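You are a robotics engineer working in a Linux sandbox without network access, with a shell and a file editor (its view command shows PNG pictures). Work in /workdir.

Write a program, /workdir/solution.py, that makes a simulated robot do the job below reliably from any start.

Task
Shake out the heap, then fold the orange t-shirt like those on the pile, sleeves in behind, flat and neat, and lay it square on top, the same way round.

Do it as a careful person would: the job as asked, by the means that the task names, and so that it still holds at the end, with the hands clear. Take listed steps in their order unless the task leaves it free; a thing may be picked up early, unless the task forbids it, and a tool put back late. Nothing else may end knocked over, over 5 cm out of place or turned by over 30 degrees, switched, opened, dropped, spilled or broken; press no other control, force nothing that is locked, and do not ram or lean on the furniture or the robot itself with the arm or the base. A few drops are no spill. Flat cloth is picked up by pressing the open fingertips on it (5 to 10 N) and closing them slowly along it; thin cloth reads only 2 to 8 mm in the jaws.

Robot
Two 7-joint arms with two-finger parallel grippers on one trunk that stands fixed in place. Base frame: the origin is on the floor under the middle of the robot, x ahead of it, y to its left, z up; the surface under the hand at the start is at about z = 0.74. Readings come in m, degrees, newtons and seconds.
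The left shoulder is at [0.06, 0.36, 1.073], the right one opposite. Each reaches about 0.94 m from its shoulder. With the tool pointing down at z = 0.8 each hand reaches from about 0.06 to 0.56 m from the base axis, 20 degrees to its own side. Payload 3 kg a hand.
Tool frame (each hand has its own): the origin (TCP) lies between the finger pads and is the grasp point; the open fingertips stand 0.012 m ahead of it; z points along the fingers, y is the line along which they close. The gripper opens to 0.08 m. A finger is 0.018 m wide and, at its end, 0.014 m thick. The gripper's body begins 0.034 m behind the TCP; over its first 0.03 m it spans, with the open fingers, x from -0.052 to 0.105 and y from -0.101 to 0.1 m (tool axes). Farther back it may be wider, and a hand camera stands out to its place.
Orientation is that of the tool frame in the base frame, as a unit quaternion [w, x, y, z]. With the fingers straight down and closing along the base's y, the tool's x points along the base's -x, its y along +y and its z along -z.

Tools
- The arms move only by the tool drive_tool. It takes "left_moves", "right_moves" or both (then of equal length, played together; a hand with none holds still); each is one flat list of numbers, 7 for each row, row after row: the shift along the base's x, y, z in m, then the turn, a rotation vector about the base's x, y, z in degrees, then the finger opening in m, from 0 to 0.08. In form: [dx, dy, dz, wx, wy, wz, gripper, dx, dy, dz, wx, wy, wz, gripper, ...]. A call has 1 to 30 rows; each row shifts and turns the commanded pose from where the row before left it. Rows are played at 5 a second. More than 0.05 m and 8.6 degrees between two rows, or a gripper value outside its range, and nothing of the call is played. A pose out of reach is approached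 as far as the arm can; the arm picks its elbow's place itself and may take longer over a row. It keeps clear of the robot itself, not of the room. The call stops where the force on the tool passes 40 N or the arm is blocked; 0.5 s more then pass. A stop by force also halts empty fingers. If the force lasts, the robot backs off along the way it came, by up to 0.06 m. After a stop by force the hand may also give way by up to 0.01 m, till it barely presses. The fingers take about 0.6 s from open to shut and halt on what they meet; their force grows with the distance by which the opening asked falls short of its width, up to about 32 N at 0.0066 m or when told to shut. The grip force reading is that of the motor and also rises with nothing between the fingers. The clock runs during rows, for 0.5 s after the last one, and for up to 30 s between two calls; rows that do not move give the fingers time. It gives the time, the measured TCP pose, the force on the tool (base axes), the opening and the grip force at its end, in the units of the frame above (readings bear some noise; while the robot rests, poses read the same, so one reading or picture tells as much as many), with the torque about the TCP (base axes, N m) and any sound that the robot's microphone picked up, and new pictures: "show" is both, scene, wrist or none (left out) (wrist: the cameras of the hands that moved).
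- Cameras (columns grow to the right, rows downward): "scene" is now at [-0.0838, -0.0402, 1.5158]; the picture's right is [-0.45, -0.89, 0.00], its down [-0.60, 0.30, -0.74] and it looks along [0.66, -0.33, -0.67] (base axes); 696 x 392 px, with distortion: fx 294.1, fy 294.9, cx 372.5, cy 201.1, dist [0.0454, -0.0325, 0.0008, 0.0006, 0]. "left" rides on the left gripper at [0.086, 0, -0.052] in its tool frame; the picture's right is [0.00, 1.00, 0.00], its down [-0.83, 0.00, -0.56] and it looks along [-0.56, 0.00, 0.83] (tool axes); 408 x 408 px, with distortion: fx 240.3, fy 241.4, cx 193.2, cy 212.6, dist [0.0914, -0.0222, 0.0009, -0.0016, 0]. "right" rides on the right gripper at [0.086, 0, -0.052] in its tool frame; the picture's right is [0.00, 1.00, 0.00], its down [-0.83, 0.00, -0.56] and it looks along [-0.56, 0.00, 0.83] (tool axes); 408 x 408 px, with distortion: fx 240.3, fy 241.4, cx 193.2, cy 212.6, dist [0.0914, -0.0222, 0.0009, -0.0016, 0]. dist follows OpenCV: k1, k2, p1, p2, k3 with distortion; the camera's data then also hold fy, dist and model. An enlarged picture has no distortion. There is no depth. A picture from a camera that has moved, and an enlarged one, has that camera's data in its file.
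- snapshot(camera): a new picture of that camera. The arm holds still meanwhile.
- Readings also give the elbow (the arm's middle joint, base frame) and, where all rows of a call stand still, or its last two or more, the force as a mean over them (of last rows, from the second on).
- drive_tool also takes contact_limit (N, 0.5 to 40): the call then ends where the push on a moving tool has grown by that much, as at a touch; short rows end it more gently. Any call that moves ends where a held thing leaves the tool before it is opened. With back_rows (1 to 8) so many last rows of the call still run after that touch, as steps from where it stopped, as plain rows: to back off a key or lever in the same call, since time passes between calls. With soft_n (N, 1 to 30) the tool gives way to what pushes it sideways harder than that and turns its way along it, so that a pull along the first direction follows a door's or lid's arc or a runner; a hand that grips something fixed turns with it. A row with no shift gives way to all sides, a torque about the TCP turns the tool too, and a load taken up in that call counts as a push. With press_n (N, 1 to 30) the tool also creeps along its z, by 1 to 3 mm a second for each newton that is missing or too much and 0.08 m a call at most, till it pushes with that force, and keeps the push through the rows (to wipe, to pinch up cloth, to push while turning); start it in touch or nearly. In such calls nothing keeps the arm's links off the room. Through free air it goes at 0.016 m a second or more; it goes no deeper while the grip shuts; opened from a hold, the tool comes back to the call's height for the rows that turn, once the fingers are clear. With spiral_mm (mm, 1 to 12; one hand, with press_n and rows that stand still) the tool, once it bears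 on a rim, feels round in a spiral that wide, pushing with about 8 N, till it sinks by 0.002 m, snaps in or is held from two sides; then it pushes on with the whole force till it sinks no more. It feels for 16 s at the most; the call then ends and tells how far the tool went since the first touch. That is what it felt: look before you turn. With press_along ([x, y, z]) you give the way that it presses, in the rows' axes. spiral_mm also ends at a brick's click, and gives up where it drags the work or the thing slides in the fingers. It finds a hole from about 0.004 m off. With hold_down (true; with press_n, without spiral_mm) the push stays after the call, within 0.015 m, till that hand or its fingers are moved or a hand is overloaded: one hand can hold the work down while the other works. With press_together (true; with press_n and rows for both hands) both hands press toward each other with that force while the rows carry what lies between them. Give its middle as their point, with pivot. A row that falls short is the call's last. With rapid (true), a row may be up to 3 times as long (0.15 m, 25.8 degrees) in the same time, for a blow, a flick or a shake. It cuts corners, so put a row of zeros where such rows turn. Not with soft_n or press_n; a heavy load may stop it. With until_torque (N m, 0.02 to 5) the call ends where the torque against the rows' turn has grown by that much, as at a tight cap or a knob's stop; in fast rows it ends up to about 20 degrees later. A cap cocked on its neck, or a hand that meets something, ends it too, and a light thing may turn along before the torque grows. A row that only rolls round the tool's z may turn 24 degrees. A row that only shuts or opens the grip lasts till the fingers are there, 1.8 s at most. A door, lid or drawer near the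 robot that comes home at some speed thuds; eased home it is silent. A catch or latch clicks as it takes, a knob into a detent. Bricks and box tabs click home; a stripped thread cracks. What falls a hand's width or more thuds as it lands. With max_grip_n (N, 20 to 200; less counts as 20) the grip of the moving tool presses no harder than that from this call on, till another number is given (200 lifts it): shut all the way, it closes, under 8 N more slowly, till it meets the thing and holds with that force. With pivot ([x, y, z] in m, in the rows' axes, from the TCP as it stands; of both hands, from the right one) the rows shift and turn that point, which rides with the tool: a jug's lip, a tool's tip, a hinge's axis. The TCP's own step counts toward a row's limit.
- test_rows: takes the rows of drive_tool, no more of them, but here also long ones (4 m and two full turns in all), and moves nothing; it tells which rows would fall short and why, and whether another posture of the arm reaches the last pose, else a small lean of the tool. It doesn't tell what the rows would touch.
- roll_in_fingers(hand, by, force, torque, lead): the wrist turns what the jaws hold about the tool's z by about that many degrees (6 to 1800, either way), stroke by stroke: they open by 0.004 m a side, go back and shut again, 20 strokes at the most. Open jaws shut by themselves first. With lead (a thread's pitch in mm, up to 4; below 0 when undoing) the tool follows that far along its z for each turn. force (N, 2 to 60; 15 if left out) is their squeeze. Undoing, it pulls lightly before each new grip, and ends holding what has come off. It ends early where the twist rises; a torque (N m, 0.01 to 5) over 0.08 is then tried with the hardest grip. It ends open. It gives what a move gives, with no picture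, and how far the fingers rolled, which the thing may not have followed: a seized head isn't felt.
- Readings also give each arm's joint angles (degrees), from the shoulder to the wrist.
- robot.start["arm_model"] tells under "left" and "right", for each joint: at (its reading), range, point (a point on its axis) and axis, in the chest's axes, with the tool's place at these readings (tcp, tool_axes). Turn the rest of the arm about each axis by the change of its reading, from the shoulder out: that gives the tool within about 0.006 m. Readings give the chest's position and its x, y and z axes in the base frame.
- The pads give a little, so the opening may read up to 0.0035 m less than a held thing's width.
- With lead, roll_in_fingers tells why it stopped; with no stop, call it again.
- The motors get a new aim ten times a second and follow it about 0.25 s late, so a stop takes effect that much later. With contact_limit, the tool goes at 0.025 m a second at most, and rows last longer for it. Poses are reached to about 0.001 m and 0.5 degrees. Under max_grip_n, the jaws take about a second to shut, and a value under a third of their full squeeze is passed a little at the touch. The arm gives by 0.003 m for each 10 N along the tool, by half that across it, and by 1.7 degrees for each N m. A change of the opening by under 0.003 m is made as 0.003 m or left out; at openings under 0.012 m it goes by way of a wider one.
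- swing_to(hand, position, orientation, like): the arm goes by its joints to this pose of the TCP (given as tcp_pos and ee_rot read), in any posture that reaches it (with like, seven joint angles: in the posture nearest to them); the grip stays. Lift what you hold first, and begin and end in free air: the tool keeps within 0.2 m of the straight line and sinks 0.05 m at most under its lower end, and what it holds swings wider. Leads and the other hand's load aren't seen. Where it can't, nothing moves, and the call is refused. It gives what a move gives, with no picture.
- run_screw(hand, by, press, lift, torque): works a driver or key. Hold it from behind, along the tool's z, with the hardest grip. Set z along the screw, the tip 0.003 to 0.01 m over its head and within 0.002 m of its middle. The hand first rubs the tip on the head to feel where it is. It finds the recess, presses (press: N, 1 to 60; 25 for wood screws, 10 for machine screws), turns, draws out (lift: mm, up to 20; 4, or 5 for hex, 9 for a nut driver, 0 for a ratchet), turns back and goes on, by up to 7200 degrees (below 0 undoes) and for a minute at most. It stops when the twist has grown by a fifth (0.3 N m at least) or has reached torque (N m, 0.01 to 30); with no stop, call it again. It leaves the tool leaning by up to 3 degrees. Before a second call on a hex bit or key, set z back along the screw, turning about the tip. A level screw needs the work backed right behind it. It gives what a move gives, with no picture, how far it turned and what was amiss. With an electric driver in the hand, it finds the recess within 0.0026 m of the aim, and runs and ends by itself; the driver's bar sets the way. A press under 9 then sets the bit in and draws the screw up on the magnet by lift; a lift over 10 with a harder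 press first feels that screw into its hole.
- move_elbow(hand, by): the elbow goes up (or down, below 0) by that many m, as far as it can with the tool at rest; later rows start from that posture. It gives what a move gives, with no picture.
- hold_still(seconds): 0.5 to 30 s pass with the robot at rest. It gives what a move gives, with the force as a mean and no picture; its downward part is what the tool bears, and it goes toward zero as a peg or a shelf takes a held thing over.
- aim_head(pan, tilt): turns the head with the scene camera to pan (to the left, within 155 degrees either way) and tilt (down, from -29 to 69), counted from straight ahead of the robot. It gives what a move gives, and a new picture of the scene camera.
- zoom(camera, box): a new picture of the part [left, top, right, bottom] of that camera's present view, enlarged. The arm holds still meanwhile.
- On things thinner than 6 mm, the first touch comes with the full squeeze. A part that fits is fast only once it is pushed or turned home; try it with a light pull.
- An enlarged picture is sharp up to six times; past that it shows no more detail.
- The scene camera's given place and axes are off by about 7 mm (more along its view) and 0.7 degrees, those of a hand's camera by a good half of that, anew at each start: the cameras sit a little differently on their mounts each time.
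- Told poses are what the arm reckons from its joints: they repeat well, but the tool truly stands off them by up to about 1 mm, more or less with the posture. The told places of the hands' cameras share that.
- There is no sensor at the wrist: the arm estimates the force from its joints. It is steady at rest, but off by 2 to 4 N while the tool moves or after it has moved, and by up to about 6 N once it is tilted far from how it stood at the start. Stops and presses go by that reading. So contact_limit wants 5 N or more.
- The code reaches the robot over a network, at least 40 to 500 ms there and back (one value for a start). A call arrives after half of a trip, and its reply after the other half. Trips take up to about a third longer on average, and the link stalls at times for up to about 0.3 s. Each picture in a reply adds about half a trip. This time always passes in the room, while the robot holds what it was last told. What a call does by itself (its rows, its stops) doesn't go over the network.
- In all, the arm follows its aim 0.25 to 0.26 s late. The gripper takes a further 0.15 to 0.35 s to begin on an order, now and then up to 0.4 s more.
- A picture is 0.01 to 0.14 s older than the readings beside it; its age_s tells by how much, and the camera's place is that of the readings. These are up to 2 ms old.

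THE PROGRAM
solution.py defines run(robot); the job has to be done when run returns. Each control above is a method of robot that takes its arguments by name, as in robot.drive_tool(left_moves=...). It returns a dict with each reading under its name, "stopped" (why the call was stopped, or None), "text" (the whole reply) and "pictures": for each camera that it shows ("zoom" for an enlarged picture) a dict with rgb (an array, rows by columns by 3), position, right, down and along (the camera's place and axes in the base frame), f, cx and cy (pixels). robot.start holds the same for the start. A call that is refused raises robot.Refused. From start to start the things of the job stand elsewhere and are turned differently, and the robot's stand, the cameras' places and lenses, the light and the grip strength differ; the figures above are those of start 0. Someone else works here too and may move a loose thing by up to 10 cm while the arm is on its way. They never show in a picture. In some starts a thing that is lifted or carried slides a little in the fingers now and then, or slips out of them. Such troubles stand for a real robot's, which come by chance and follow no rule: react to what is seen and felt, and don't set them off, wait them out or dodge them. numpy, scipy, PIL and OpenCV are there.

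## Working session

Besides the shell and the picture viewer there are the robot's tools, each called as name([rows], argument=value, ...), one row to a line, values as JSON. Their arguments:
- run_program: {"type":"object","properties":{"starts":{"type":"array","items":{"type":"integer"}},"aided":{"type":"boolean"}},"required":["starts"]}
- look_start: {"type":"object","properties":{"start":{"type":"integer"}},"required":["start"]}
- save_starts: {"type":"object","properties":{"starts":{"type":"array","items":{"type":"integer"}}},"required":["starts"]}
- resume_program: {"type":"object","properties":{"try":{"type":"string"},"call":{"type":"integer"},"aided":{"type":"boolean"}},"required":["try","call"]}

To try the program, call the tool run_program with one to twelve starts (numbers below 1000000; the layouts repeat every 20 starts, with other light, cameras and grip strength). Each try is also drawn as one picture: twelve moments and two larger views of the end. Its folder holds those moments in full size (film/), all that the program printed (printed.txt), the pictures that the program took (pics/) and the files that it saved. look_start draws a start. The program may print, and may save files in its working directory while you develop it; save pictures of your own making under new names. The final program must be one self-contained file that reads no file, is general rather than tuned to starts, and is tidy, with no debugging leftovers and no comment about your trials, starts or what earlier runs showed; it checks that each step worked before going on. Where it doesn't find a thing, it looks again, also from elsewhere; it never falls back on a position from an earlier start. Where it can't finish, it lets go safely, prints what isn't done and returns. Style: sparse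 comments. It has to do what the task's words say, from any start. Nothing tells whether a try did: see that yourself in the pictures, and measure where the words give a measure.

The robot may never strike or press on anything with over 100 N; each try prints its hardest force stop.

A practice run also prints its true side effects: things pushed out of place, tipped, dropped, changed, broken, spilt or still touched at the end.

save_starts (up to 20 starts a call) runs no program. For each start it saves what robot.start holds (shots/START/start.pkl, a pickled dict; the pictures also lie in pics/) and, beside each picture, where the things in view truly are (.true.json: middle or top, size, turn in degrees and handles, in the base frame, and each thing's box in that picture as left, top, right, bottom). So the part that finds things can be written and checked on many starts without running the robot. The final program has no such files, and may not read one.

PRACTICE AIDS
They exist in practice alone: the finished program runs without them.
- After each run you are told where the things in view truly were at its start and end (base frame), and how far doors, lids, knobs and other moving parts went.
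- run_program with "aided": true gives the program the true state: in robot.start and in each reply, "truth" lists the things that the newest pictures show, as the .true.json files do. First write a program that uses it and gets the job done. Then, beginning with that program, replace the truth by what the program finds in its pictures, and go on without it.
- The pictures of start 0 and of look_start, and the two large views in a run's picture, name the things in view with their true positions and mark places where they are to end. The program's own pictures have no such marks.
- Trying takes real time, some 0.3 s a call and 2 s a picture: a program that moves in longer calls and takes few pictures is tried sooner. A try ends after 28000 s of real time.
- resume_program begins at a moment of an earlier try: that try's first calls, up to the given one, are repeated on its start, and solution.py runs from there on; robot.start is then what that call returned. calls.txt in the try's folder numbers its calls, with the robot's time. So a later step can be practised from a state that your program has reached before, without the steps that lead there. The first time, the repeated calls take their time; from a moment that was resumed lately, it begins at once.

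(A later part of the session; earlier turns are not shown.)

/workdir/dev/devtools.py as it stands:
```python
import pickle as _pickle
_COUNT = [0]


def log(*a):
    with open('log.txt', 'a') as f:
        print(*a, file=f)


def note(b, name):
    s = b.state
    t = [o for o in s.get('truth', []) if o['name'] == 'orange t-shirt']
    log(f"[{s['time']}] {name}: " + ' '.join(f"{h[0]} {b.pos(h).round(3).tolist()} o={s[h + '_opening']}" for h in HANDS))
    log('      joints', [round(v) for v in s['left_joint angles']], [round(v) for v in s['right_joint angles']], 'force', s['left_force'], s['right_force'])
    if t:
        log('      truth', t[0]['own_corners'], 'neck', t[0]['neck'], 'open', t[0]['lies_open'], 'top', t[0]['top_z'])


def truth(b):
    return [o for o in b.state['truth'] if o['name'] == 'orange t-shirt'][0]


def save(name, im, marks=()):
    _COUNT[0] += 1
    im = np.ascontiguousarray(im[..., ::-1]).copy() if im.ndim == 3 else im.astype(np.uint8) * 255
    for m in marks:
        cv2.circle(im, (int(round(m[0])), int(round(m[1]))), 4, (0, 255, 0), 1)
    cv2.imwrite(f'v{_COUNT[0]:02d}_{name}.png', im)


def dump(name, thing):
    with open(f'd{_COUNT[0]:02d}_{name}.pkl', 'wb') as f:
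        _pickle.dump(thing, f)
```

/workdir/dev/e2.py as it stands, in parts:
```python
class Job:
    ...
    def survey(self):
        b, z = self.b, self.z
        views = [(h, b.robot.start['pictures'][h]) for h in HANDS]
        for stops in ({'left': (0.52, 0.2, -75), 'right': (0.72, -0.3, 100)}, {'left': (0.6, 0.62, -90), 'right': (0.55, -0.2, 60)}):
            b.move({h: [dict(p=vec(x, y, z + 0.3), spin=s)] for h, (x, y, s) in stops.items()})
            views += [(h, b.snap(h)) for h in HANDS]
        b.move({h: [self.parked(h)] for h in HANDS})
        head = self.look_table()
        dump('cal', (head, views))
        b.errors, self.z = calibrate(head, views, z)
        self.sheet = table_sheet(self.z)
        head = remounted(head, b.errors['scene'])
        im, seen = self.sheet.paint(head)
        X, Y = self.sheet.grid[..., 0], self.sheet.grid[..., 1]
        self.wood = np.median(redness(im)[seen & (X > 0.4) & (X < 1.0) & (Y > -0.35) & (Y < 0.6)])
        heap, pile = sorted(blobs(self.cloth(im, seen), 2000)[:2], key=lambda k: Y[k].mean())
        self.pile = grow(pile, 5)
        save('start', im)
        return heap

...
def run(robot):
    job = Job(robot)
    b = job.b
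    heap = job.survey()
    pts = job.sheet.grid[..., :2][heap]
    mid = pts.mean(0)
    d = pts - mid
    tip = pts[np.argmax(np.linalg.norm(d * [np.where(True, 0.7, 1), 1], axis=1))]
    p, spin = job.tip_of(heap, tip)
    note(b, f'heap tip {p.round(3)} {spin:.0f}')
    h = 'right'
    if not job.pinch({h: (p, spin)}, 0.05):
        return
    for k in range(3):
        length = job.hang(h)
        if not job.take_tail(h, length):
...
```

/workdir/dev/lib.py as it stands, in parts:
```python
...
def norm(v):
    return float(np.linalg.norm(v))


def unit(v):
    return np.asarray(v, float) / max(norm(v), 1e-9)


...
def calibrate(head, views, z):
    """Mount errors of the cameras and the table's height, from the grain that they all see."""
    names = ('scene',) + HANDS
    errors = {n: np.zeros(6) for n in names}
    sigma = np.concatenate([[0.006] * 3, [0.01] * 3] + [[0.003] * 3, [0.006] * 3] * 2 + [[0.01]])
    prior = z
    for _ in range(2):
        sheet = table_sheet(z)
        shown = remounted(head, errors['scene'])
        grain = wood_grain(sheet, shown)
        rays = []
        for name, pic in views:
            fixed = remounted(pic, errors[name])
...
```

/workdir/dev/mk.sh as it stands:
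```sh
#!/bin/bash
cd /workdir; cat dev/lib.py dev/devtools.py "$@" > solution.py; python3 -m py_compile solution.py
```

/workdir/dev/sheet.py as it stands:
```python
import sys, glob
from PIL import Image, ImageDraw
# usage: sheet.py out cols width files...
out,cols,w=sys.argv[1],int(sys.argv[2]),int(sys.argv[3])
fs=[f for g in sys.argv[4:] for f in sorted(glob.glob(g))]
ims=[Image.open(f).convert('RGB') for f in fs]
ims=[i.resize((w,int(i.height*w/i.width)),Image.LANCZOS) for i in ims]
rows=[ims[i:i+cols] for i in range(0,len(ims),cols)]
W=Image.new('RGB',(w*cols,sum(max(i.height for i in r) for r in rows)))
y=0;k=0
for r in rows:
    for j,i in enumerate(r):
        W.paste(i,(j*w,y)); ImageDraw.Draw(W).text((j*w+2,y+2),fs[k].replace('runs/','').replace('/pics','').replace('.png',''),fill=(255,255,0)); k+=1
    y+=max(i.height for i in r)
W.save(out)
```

View /workdir/pics/a.png

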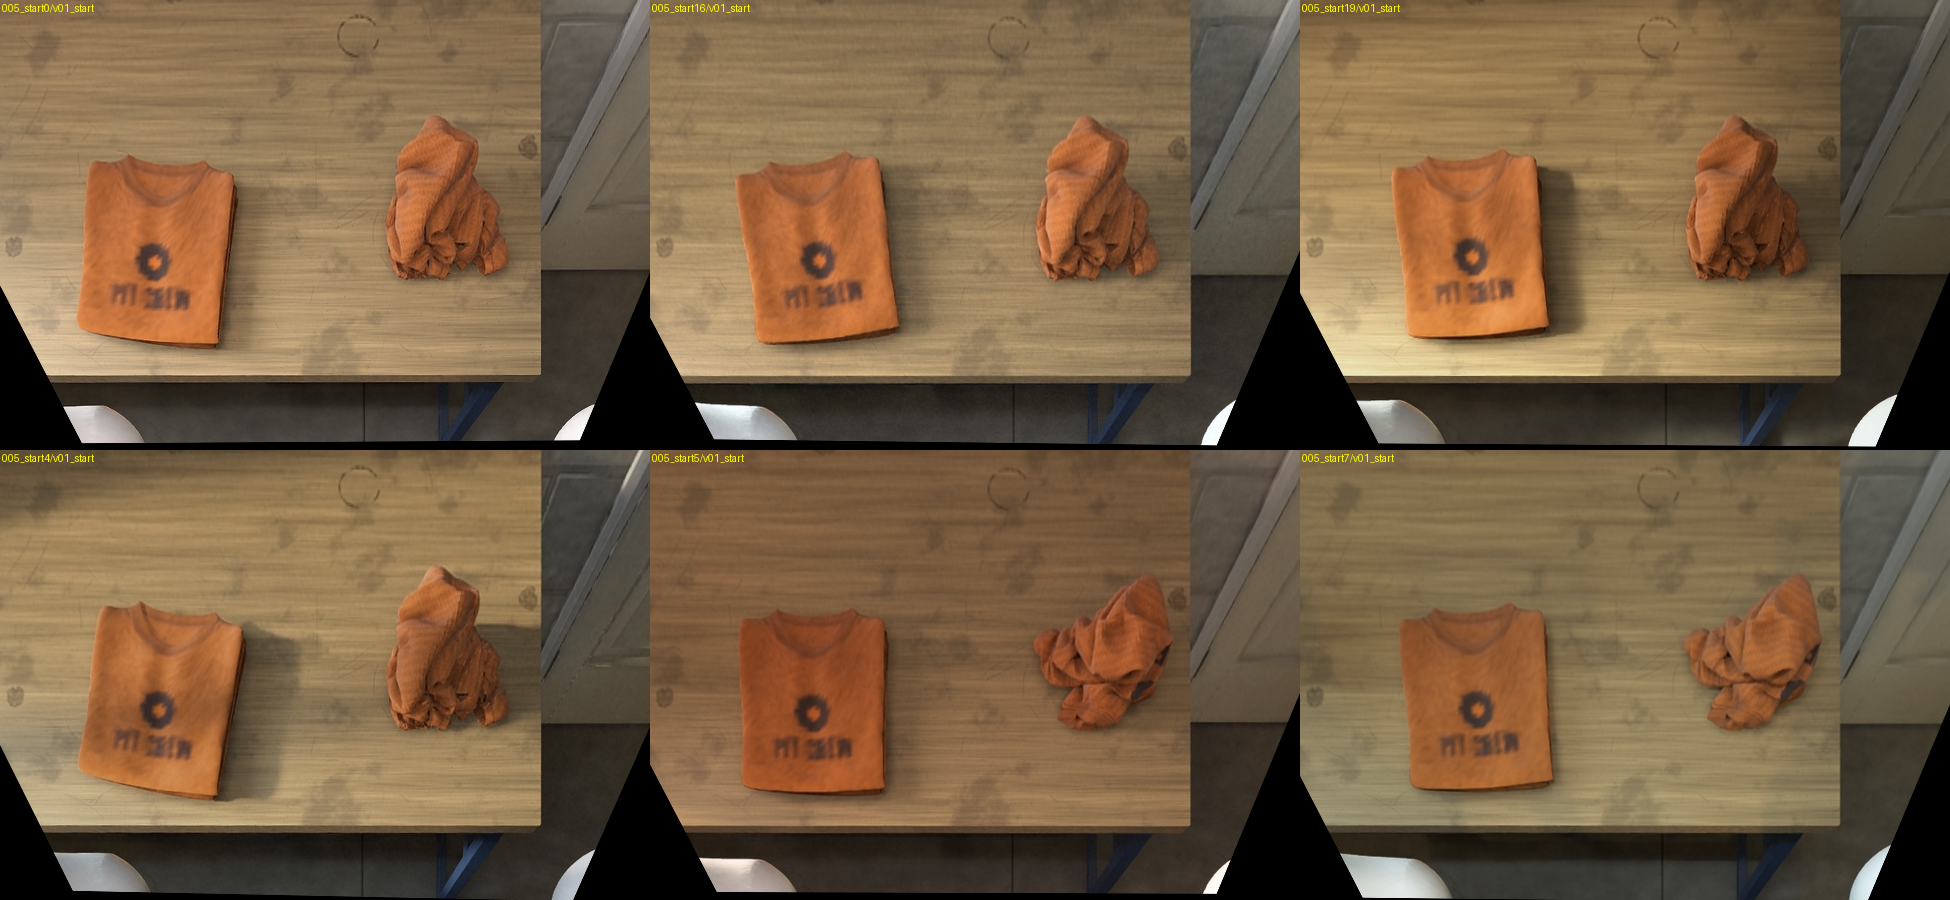

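```bash
cd /workdir; python3 - <<'EOF'
s=open('dev/e2.py').read()
s=s.replace("tip = pts[np.argmax(np.linalg.norm(d * [np.where(True, 0.7, 1), 1], axis=1))]","tip = pts[np.argmax(np.linalg.norm(d, axis=1) * (d @ unit(mid) < 0.02))]")
s=s.replace("        dump('cal', (head, views))\n","")
open('dev/e2.py','w').write(s)
s=open('dev/lib.py').read()
s=s.replace("* 2 + [[0.01]])","* 2 + [[0.001]])")
open('dev/lib.py','w').write(s)
EOF
dev/mk.sh dev/e2.py
```

```text
(no output)
```

run_program(starts=[0,1,2,3,4,5,6,7,8,10,11,14], aided=true)

```text
start 0: the program ran to its end; ended at 126 s after 71 calls; force stops 0; side effects: work tee is still touched; picture: runs/006_start0/film.png
truly, at the start (base frame, m): orange t-shirt middle [0.632, -0.167, 0.784], its own corners (two of the hem, then the upper outer ends) [[0.538, -0.175, 0.743], [0.642, -0.149, 0.742], [0.551, -0.292, 0.752], [0.563, -0.108, 0.741]], the middle of its top edge [0.741, -0.199, 0.744], 12% lying open; folded orange t-shirt middle [0.582, 0.372, 0.769], turned -95.0 degrees; folded orange t-shirt middle [0.599, 0.369, 0.749], turned -98.0 degrees
truly, at the end (base frame, m): orange t-shirt middle [0.506, -0.123, 0.754], its own corners (two of the hem, then the upper outer ends) [[0.358, 0.237, 0.807], [0.754, 0.109, 0.754], [0.598, -0.394, 0.69], [0.575, -0.149, 0.741]], the middle of its top edge [0.372, -0.378, 0.785], 56% lying open; folded orange t-shirt middle [0.582, 0.372, 0.769], turned -95.0 degrees; folded orange t-shirt middle [0.599, 0.369, 0.749], turned -98.0 degrees

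start 1: the program ran to its end; ended at 173 s after 71 calls; force stops 0; side effects: work tee is still touched; picture: runs/006_start1/film.png
truly, at the start (base frame, m): orange t-shirt middle [0.632, -0.167, 0.784], its own corners (two of the hem, then the upper outer ends) [[0.538, -0.175, 0.743], [0.642, -0.149, 0.742], [0.551, -0.292, 0.752], [0.563, -0.108, 0.741]], the middle of its top edge [0.741, -0.199, 0.744], 12% lying open; folded orange t-shirt middle [0.594, 0.365, 0.769], turned -101.0 degrees; folded orange t-shirt middle [0.61, 0.368, 0.749], turned -104.0 degrees
truly, at the end (base frame, m): orange t-shirt middle [0.488, -0.092, 0.758], its own corners (two of the hem, then the upper outer ends) [[0.357, 0.345, 0.811], [0.614, -0.012, 0.742], [0.359, -0.492, 0.806], [0.752, 0.064, 0.741]], the middle of its top edge [0.655, -0.296, 0.742], 63% lying open; folded orange t-shirt middle [0.594, 0.365, 0.769], turned -101.0 degrees; folded orange t-shirt middle [0.61, 0.368, 0.749], turned -104.0 degrees

start 2: the program ran to its end; ended at 133 s after 67 calls; force stops 0; side effects: work tee is still touched; picture: runs/006_start2/film.png
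truly, at the start (base frame, m): orange t-shirt middle [0.649, -0.212, 0.784], its own corners (two of the hem, then the upper outer ends) [[0.742, -0.205, 0.743], [0.638, -0.231, 0.742], [0.729, -0.087, 0.752], [0.717, -0.272, 0.741]], the middle of its top edge [0.539, -0.181, 0.744], 12% lying open; folded orange t-shirt middle [0.582, 0.358, 0.769], turned -99.0 degrees; folded orange t-shirt middle [0.598, 0.359, 0.749], turned -102.0 degrees
truly, at the end (base frame, m): orange t-shirt middle [0.505, -0.102, 0.761], its own corners (two of the hem, then the upper outer ends) [[0.567, 0.072, 0.742], [0.371, 0.267, 0.795], [0.713, -0.017, 0.741], [0.354, -0.418, 0.785]], the middle of its top edge [0.616, -0.334, 0.742], 57% lying open; folded orange t-shirt middle [0.582, 0.358, 0.769], turned -99.0 degrees; folded orange t-shirt middle [0.598, 0.359, 0.749], turned -102.0 degrees

start 3: the program ran to its end; ended at 130 s after 71 calls; force stops 0; side effects: work tee is still touched; picture: runs/006_start3/film.png
truly, at the start (base frame, m): orange t-shirt middle [0.632, -0.167, 0.784], its own corners (two of the hem, then the upper outer ends) [[0.538, -0.175, 0.743], [0.642, -0.149, 0.742], [0.551, -0.292, 0.752], [0.563, -0.108, 0.741]], the middle of its top edge [0.741, -0.199, 0.744], 12% lying open; folded orange t-shirt middle [0.57, 0.335, 0.769], turned -95.0 degrees; folded orange t-shirt middle [0.586, 0.332, 0.749], turned -98.0 degrees
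truly, at the end (base frame, m): orange t-shirt middle [0.528, -0.09, 0.753], its own corners (two of the hem, then the upper outer ends) [[0.361, 0.289, 0.813], [0.606, 0.003, 0.742], [0.36, -0.456, 0.806], [0.736, 0.065, 0.741]], the middle of its top edge [0.692, -0.294, 0.742], 61% lying open; folded orange t-shirt middle [0.57, 0.335, 0.769], turned -95.0 degrees; folded orange t-shirt middle [0.586, 0.332, 0.749], turned -98.0 degrees

start 4: the program ran to its end; ended at 128 s after 71 calls; force stops 1, the hardest at 40 N; side effects: work tee is still touched; picture: runs/006_start4/film.png
truly, at the start (base frame, m): orange t-shirt middle [0.632, -0.167, 0.784], its own corners (two of the hem, then the upper outer ends) [[0.538, -0.175, 0.743], [0.642, -0.149, 0.742], [0.551, -0.292, 0.752], [0.563, -0.108, 0.741]], the middle of its top edge [0.741, -0.199, 0.744], 12% lying open; folded orange t-shirt middle [0.586, 0.364, 0.769], turned -99.0 degrees; folded orange t-shirt middle [0.601, 0.364, 0.749], turned -102.0 degrees
truly, at the end (base frame, m): orange t-shirt middle [0.498, -0.094, 0.753], its own corners (two of the hem, then the upper outer ends) [[0.357, 0.31, 0.807], [0.63, 0.015, 0.742], [0.344, -0.458, 0.799], [0.743, 0.041, 0.741]], the middle of its top edge [0.647, -0.312, 0.742], 62% lying open; folded orange t-shirt middle [0.586, 0.364, 0.769], turned -99.0 degrees; folded orange t-shirt middle [0.601, 0.364, 0.749], turned -102.0 degrees

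start 5: the program ran to its end; ended at 52 s after 23 calls; force stops 0; side effects: work tee is still touched; picture: runs/006_start5/film.png
truly, at the start (base frame, m): orange t-shirt middle [0.649, -0.212, 0.784], its own corners (two of the hem, then the upper outer ends) [[0.742, -0.205, 0.743], [0.638, -0.231, 0.742], [0.729, -0.087, 0.752], [0.717, -0.272, 0.741]], the middle of its top edge [0.539, -0.181, 0.744], 12% lying open; folded orange t-shirt middle [0.581, 0.359, 0.769], turned -90.0 degrees; folded orange t-shirt middle [0.599, 0.363, 0.749], turned -92.0 degrees
truly, at the end (base frame, m): orange t-shirt middle [0.672, -0.221, 1.05], its own corners (two of the hem, then the upper outer ends) [[0.551, -0.191, 0.748], [0.669, -0.208, 0.742], [0.764, -0.228, 1.127], [0.733, -0.19, 0.979]], the middle of its top edge [0.69, -0.188, 1.357], 7% lying open

start 6: the program ran to its end; ended at 52 s after 22 calls; force stops 1, the hardest at 40 N; side effects: work tee is still touched; picture: runs/006_start6/film.png
truly, at the start (base frame, m): orange t-shirt middle [0.632, -0.167, 0.784], its own corners (two of the hem, then the upper outer ends) [[0.538, -0.175, 0.743], [0.642, -0.149, 0.742], [0.551, -0.292, 0.752], [0.563, -0.108, 0.741]], the middle of its top edge [0.741, -0.199, 0.744], 12% lying open; folded orange t-shirt middle [0.58, 0.381, 0.769], turned -83.0 degrees; folded orange t-shirt middle [0.595, 0.393, 0.749], turned -86.0 degrees
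truly, at the end (base frame, m): orange t-shirt middle [0.655, -0.132, 0.92], its own corners (two of the hem, then the upper outer ends) [[0.49, 0.074, 0.745], [0.647, -0.144, 0.765], [0.677, -0.207, 1.267], [0.542, -0.125, 0.748]], the middle of its top edge [0.611, -0.154, 0.987], 13% lying open; folded orange t-shirt middle [0.58, 0.381, 0.769], turned -83.0 degrees; folded orange t-shirt middle [0.595, 0.393, 0.749], turned -86.0 degrees

start 7: the program ran to its end; ended at 137 s after 67 calls; force stops 0; side effects: work tee is still touched; picture: runs/006_start7/film.png
truly, at the start (base frame, m): orange t-shirt middle [0.648, -0.213, 0.784], its own corners (two of the hem, then the upper outer ends) [[0.742, -0.205, 0.743], [0.638, -0.231, 0.742], [0.729, -0.088, 0.752], [0.717, -0.272, 0.741]], the middle of its top edge [0.539, -0.181, 0.744], 12% lying open; folded orange t-shirt middle [0.588, 0.334, 0.769], turned -86.0 degrees; folded orange t-shirt middle [0.603, 0.343, 0.749], turned -89.0 degrees
truly, at the end (base frame, m): orange t-shirt middle [0.5, -0.123, 0.757], its own corners (two of the hem, then the upper outer ends) [[0.385, 0.17, 0.786], [0.659, 0.133, 0.742], [0.54, -0.371, 0.741], [0.711, -0.161, 0.745]], the middle of its top edge [0.416, -0.382, 0.798], 53% lying open; folded orange t-shirt middle [0.588, 0.334, 0.769], turned -86.0 degrees; folded orange t-shirt middle [0.603, 0.343, 0.749], turned -89.0 degrees

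start 8: the program ran to its end; ended at 135 s after 71 calls; force stops 0; side effects: work tee is still touched; picture: runs/006_start8/film.png
truly, at the start (base frame, m): orange t-shirt middle [0.632, -0.167, 0.784], its own corners (two of the hem, then the upper outer ends) [[0.538, -0.175, 0.743], [0.642, -0.149, 0.742], [0.551, -0.292, 0.752], [0.563, -0.108, 0.741]], the middle of its top edge [0.741, -0.199, 0.744], 12% lying open; folded orange t-shirt middle [0.58, 0.391, 0.769], turned -85.0 degrees; folded orange t-shirt middle [0.595, 0.401, 0.749], turned -88.0 degrees
truly, at the end (base frame, m): orange t-shirt middle [0.507, -0.096, 0.754], its own corners (two of the hem, then the upper outer ends) [[0.356, 0.322, 0.814], [0.601, -0.001, 0.741], [0.358, -0.474, 0.816], [0.749, 0.051, 0.741]], the middle of its top edge [0.668, -0.307, 0.742], 62% lying open; folded orange t-shirt middle [0.58, 0.391, 0.769], turned -85.0 degrees; folded orange t-shirt middle [0.595, 0.401, 0.749], turned -88.0 degrees

start 10: the program ran to its end; ended at 143 s after 71 calls; force stops 0; side effects: work tee is still touched; picture: runs/006_start10/film.png
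truly, at the start (base frame, m): orange t-shirt middle [0.649, -0.212, 0.784], its own corners (two of the hem, then the upper outer ends) [[0.742, -0.205, 0.743], [0.638, -0.231, 0.742], [0.729, -0.087, 0.752], [0.717, -0.272, 0.741]], the middle of its top edge [0.539, -0.181, 0.744], 12% lying open; folded orange t-shirt middle [0.583, 0.382, 0.769], turned -94.0 degrees; folded orange t-shirt middle [0.6, 0.38, 0.749], turned -97.0 degrees
truly, at the end (base frame, m): orange t-shirt middle [0.475, -0.1, 0.76], its own corners (two of the hem, then the upper outer ends) [[0.362, 0.23, 0.808], [0.713, 0.143, 0.746], [0.417, -0.152, 0.741], [0.598, -0.164, 0.741]], the middle of its top edge [0.362, -0.41, 0.798], 46% lying open; folded orange t-shirt middle [0.583, 0.382, 0.769], turned -94.0 degrees; folded orange t-shirt middle [0.6, 0.38, 0.749], turned -97.0 degrees

start 11: the program ran to its end; ended at 44 s after 23 calls; force stops 0; side effects: work tee is still touched; picture: runs/006_start11/film.png
truly, at the start (base frame, m): orange t-shirt middle [0.649, -0.212, 0.784], its own corners (two of the hem, then the upper outer ends) [[0.742, -0.205, 0.743], [0.638, -0.231, 0.742], [0.729, -0.087, 0.752], [0.717, -0.272, 0.741]], the middle of its top edge [0.539, -0.181, 0.744], 12% lying open; folded orange t-shirt middle [0.587, 0.368, 0.769], turned -94.0 degrees; folded orange t-shirt middle [0.604, 0.366, 0.749], turned -97.0 degrees
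truly, at the end (base frame, m): orange t-shirt middle [0.67, -0.224, 1.07], its own corners (two of the hem, then the upper outer ends) [[0.565, -0.266, 0.753], [0.68, -0.2, 0.754], [0.769, -0.184, 1.159], [0.733, -0.204, 0.993]], the middle of its top edge [0.693, -0.19, 1.369], 7% lying open

start 14: the program ran to its end; ended at 143 s after 71 calls; force stops 0; side effects: work tee is still touched; picture: runs/006_start14/film.png
truly, at the start (base frame, m): orange t-shirt middle [0.648, -0.213, 0.784], its own corners (two of the hem, then the upper outer ends) [[0.742, -0.205, 0.743], [0.638, -0.231, 0.742], [0.729, -0.088, 0.752], [0.717, -0.272, 0.741]], the middle of its top edge [0.539, -0.181, 0.744], 12% lying open; folded orange t-shirt middle [0.583, 0.358, 0.769], turned -87.0 degrees; folded orange t-shirt middle [0.598, 0.366, 0.749], turned -89.0 degrees
truly, at the end (base frame, m): orange t-shirt middle [0.528, -0.096, 0.755], its own corners (two of the hem, then the upper outer ends) [[0.553, -0.005, 0.741], [0.358, 0.297, 0.806], [0.721, 0.051, 0.741], [0.367, -0.458, 0.806]], the middle of its top edge [0.694, -0.298, 0.744], 59% lying open; folded orange t-shirt middle [0.583, 0.358, 0.769], turned -87.0 degrees; folded orange t-shirt middle [0.598, 0.366, 0.749], turned -89.0 degrees
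```

```bash
cd /workdir; for d in runs/006_*; do echo "== $d $(ls -l --time-style=+%H:%M $d/solution.py $d/printed.txt | awk '{print $6}' | tr '\n' ' ')"; grep -E "hang|stretch|short|stop|missed" $d/log.txt | sed 's/: l .*//' | cut -c1-120 | tr '\n' ';'; echo; done; python3 dev/sheet.py pics/a.png 6 330 'runs/006_*/v*held.png'
```

```text
== runs/006_start0 18:53 18:53 
[28.3] hang 0.702;[47.8] stretch 0.622 sag 0.109;[49.0] stretch 0.659 sag 0.081;[50.1] stretch 0.679 sag 0.067;[61.3] hang 0.687;[83.4] stretch 0.607 sag 0.081;[84.5] stretch 0.628 sag 0.065;[85.5] stretch 0.642 sag 0.055;[96.2] hang 0.627;[116.8] stretch 0.547 sag 0.117;[118.1] stretch 0.595 sag 0.091;[119.2] stretch 0.622 sag 0.073;
== runs/006_start1 18:53 18:53 
[35.6] hang 0.705;[65.5] stretch 0.625 sag 0.135;[68.0] stretch 0.681 sag 0.101;[70.1] stretch 0.710 sag 0.077;[82.2] hang 0.699;[111.0] stretch 0.619 sag 0.179;[113.8] stretch 0.715 sag 0.095;[115.8] stretch 0.740 sag 0.059;[129.1] hang 0.870;[159.1] stretch 0.790 sag 0.039;[161.3] stretch 0.800 sag 0.021;[163.3] stretch 0.810 sag 0.013;
== runs/006_start10 18:53 18:53 
[32.5] hang 0.612;[57.8] stretch 0.532 sag 0.107;[59.3] stretch 0.573 sag 0.063;[60.5] stretch 0.587 sag 0.045;[70.3] hang 0.690;[94.4] stretch 0.610 sag 0.051;[95.7] stretch 0.620 sag 0.039;[96.9] stretch 0.630 sag 0.029;[107.6] hang 0.678;[132.6] stretch 0.598 sag 0.105;[134.1] stretch 0.634 sag 0.069;[135.3] stretch 0.649 sag 0.057;
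== runs/006_start11 18:53 18:53 
[30.4] hang 0.861;  short left [ 1.087 -0.243  0.759] [ 0.9144 -0.0222  0.9481] [24.6, 82.8, -1.4, 27.3, 2.5, 10.4, 51.4];[43.6] missed;
== runs/006_start14 18:53 18:53 
[31.4] hang 0.612;[52.3] stretch 0.532 sag 0.111;[53.8] stretch 0.576 sag 0.083;[55.0] stretch 0.600 sag 0.067;[65.8] hang 0.654;[93.4] stretch 0.574 sag 0.095;[94.7] stretch 0.605 sag 0.077;[95.8] stretch 0.624 sag 0.061;[106.5] hang 0.741;[132.5] stretch 0.661 sag 0.131;[134.1] stretch 0.711 sag 0.103;[135.4] stretch 0.740 sag 0.067;
== runs/006_start2 18:53 18:53 
[30.5] hang 0.603;[56.5] stretch 0.523 sag 0.069;[57.9] stretch 0.541 sag 0.059;[59.2] stretch 0.554 sag 0.049;[69.2] hang 0.627;  stopped: stopped in row 6 (right hand): the held thing left the tool; the commanded pose is now the measured one;[89.9] stretch 0.547 sag 0.073;[91.3] stretch 0.566 sag 0.065;[92.6] stretch 0.581 sag 0.055;[104.1] hang 0.765;[125.8] stretch 0.685 sag 0.013;
== runs/006_start3 18:53 18:53 
[30.0] hang 0.693;[51.7] stretch 0.613 sag 0.119;[53.1] stretch 0.658 sag 0.089;[54.2] stretch 0.681 sag 0.073;[64.0] hang 0.693;[83.8] stretch 0.613 sag 0.143;[85.4] stretch 0.676 sag 0.107;[86.8] stretch 0.709 sag 0.087;[97.6] hang 0.756;[120.5] stretch 0.676 sag 0.135;[121.9] stretch 0.728 sag 0.089;[123.0] stretch 0.749 sag 0.067;
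== runs/006_start4 18:53 18:53 
[29.4] hang 0.693;[50.0] stretch 0.613 sag 0.129;[51.6] stretch 0.665 sag 0.103;[53.1] stretch 0.696 sag 0.075;[63.4] hang 0.720;[84.3] stretch 0.640 sag 0.129;[86.0] stretch 0.690 sag 0.091;[87.3] stretch 0.714 sag 0.061;[97.6] hang 0.720;  stopped: stopped in row 4 (left hand): the force on the tool passed its limit at 40 N (the readings are from after the;[117.8] stretch 0.640 sag 0.145;[119.6] stretch 0.703 sag 0.093;[120.9] stretch 0.727 sag 0.057;
== runs/006_start5 18:53 18:53 
[38.6] hang 0.846;  short left [ 1.087 -0.237  0.76 ] [ 0.9154 -0.0204  0.9496] [23.9, 82.7, 0.2, 27.2, -0.7, 10.5, 50.8];[51.5] missed;
== runs/006_start6 18:53 18:53 
[35.3] hang 0.711;  stopped: stopped in row 4 (left hand): the force on the tool passed its limit at 40 N (the readings are from after the;[51.9] missed;
== runs/006_start7 18:53 18:53 
[33.0] hang 0.828;[55.6] stretch 0.748 sag 0.015;[66.5] hang 0.729;[88.3] stretch 0.649 sag 0.065;[89.9] stretch 0.662 sag 0.051;[91.3] stretch 0.672 sag 0.037;[102.5] hang 0.618;[125.9] stretch 0.538 sag 0.115;[127.7] stretch 0.585 sag 0.101;[129.3] stretch 0.619 sag 0.073;
== runs/006_start8 18:53 18:53 
[27.9] hang 0.717;[53.2] stretch 0.637 sag 0.119;[54.6] stretch 0.680 sag 0.081;[55.9] stretch 0.699 sag 0.063;[65.8] hang 0.750;[91.7] stretch 0.670 sag 0.115;[93.2] stretch 0.708 sag 0.077;[94.6] stretch 0.725 sag 0.061;[104.9] hang 0.783;[125.1] stretch 0.703 sag 0.137;[126.5] stretch 0.755 sag 0.069;[127.8] stretch 0.767 sag 0.051;
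```

View /workdir/pics/a.png

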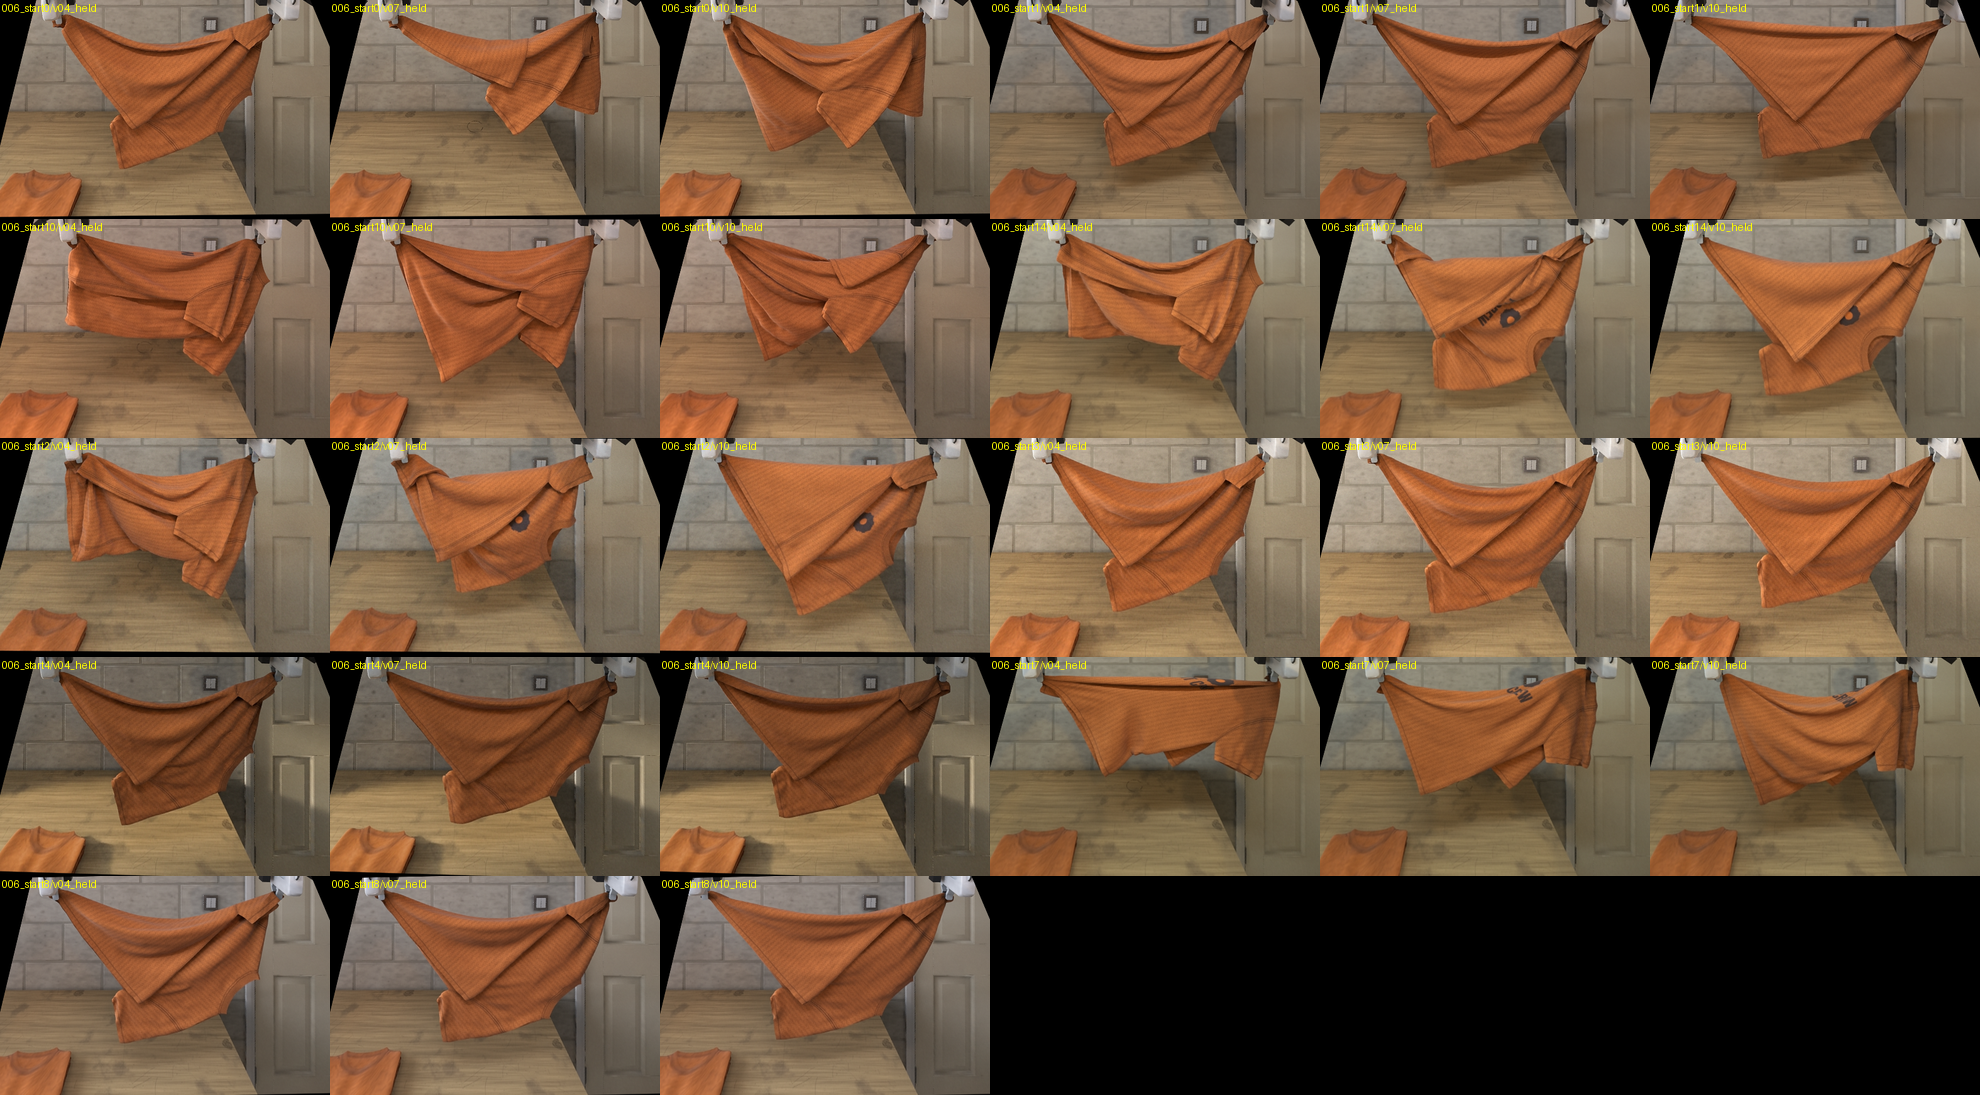

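```bash
cd /workdir; python3 dev/sheet.py pics/a.png 4 490 'runs/006_start[0-4]/v*laid.png' 'runs/006_start7/v*laid.png' 'runs/006_start14/v*laid.png' 'runs/006_start5/v*tail.png' 'runs/006_start6/v*tail.png' 'runs/006_start1/v*tail.png'; cat runs/006_start6/log.txt | tail -12 | cut -c1-330; grep -A1 -E "hang|pinched" runs/006_start1/log.txt | grep -v '^--' | cut -c1-120
```

```text
      joints [-14, -18, -15, 137, -5, 60, -26] [17, -9, 21, 70, 6, 65, -5] force [0.2, 1.7, -0.8] [2.3, -1.4, -2.9]
      truth [[0.481, 0.07, 0.876], [0.488, -0.015, 1.098], [0.474, 0.014, 1.586], [0.459, -0.019, 0.98]] neck [0.442, 0.096, 1.323] open 0.06 top 1.625
[41.5] tail [0.505 0.051] -35: l [0.45, 0.58, 1.071] o=0.0801 r [0.682, -0.202, 1.283] o=0.0046
      joints [-14, -18, -15, 137, -5, 60, -26] [5, 11, 10, 76, -2, 83, -29] force [0.6, 1.7, -0.8] [2.2, -0.2, -0.3]
      truth [[0.49, 0.065, 0.748], [0.647, -0.144, 0.765], [0.677, -0.207, 1.267], [0.542, -0.125, 0.748]] neck [0.612, -0.154, 0.987] open 0.13 top 1.296
  stopped: stopped in row 4 (left hand): the force on the tool passed its limit at 40 N (the readings are from after the stop); the commanded pose is now the measured one
[50.0] pinched: l [0.506, 0.052, 0.752] o=0.0297 r [0.682, -0.202, 1.282] o=0.0046
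      joints [23, 34, 10, 126, -16, 21, 11] [5, 11, 10, 76, -2, 83, -29] force [-0.4, 0.6, -0.3] [2.5, -1.9, -0.3]
      truth [[0.496, 0.071, 0.744], [0.647, -0.144, 0.765], [0.677, -0.207, 1.267], [0.542, -0.125, 0.748]] neck [0.612, -0.154, 0.987] open 0.13 top 1.295
[51.9] missed: l [0.505, 0.051, 0.802] o=0.0 r [0.682, -0.202, 1.283] o=0.0046
      joints [20, 27, 13, 128, -14, 26, 9] [5, 11, 10, 76, -2, 83, -29] force [-0.1, -0.6, -1.1] [2.6, -1.3, -0.2]
      truth [[0.49, 0.074, 0.745], [0.647, -0.144, 0.765], [0.677, -0.207, 1.267], [0.542, -0.125, 0.748]] neck [0.611, -0.154, 0.987] open 0.13 top 1.295
[25.0] pinched: l [0.45, 0.58, 1.071] o=0.08 r [0.579, -0.299, 0.754] o=0.0048
      joints [-14, -18, -15, 137, -6, 60, -25] [4, 32, 2, 130, -4, 18, -49] force [-1.3, 0.7, -0.8] [-0.5, -0.8, 7.5]
[35.6] hang 0.705: l [0.45, 0.58, 1.069] o=0.08 r [0.47, 0.01, 1.599] o=0.0048
      joints [-14, -18, -15, 138, -5, 60, -25] [18, -9, 20, 70, 6, 65, -6] force [-1.5, -1.8, 0.3] [0.7, -2.6, -2.3]
[55.3] pinched: l [0.509, 0.055, 0.754] o=0.0042 r [0.683, -0.202, 1.275] o=0.0048
      joints [22, 34, 10, 126, -16, 21, 14] [6, 12, 10, 75, -2, 84, -30] force [-2.6, 0.1, 7.6] [0.7, -1.2, -0.8]
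[82.2] hang 0.699: l [0.47, -0.091, 1.6] o=0.004 r [0.45, -0.579, 1.068] o=0.08
      joints [21, -3, 25, 69, 2, 52, 2] [-22, -17, -7, 137, -2, 60, -27] force [-0.4, -1.0, -2.3] [-1.3, 0.1, 0.5]
[101.2] pinched: l [0.682, 0.121, 1.269] o=0.004 r [0.489, -0.157, 0.755] o=0.003
      joints [9, 13, 14, 76, -4, 78, -22] [10, 28, 11, 139, -22, 14, 15] force [-1.0, -2.3, -2.8] [0.3, 0.0, 6.8]
[129.1] hang 0.870: l [0.449, 0.579, 1.07] o=0.08 r [0.47, 0.01, 1.6] o=0.0028
      joints [-22, -17, -7, 138, -3, 59, -27] [10, -9, 26, 70, 8, 66, -7] force [-0.4, -2.4, 0.9] [-0.5, -2.2, -0.7]
[149.5] pinched: l [0.603, -0.051, 0.753] o=0.0036 r [0.682, -0.202, 1.44] o=0.0028
      joints [22, 51, 16, 92, -20, 39, -18] [1, 3, 14, 73, -1, 68, -30] force [-1.1, -1.2, 6.5] [-0.5, -1.6, -1.3]
```

View /workdir/pics/a.png

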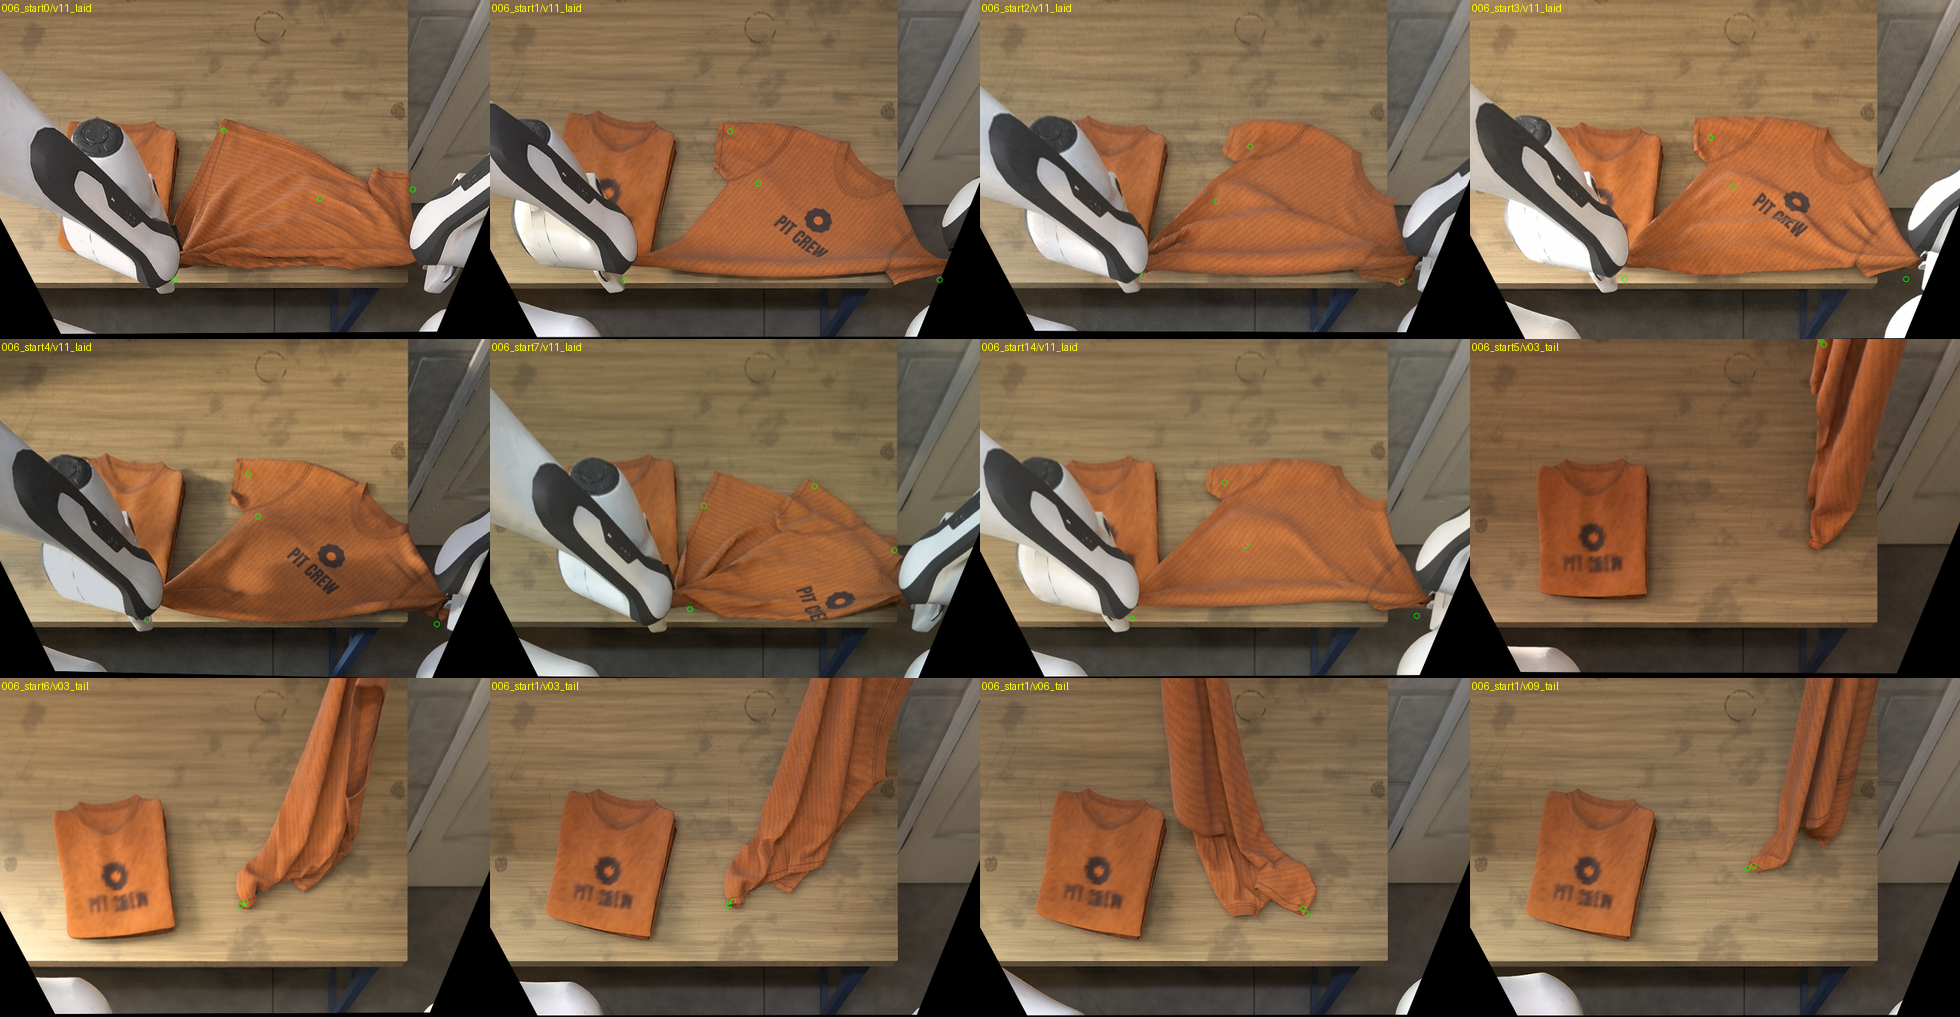

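```bash
cd /workdir; cat > dev/meas.py <<'EOF'
import sys; sys.path.insert(0,'/workdir')
import solution as S, numpy as np, cv2
a=cv2.imread('runs/006_start1/v11_laid.png')[130:400,130:630]; b=cv2.imread('runs/006_start1/v10_held.png')[:290,20:520]
def g(im):
    im=cv2.resize(im,None,fx=2,fy=2,interpolation=cv2.INTER_CUBIC)
    for r in range(0,im.shape[0],100):
        for c in range(0,im.shape[1],100): cv2.circle(im,(c,r),2,(255,255,0),-1)
    return im
cv2.imwrite('pics/a.png',np.vstack([g(a),g(b)]))
EOF
python3 dev/meas.py
```

```text
(no output)
```

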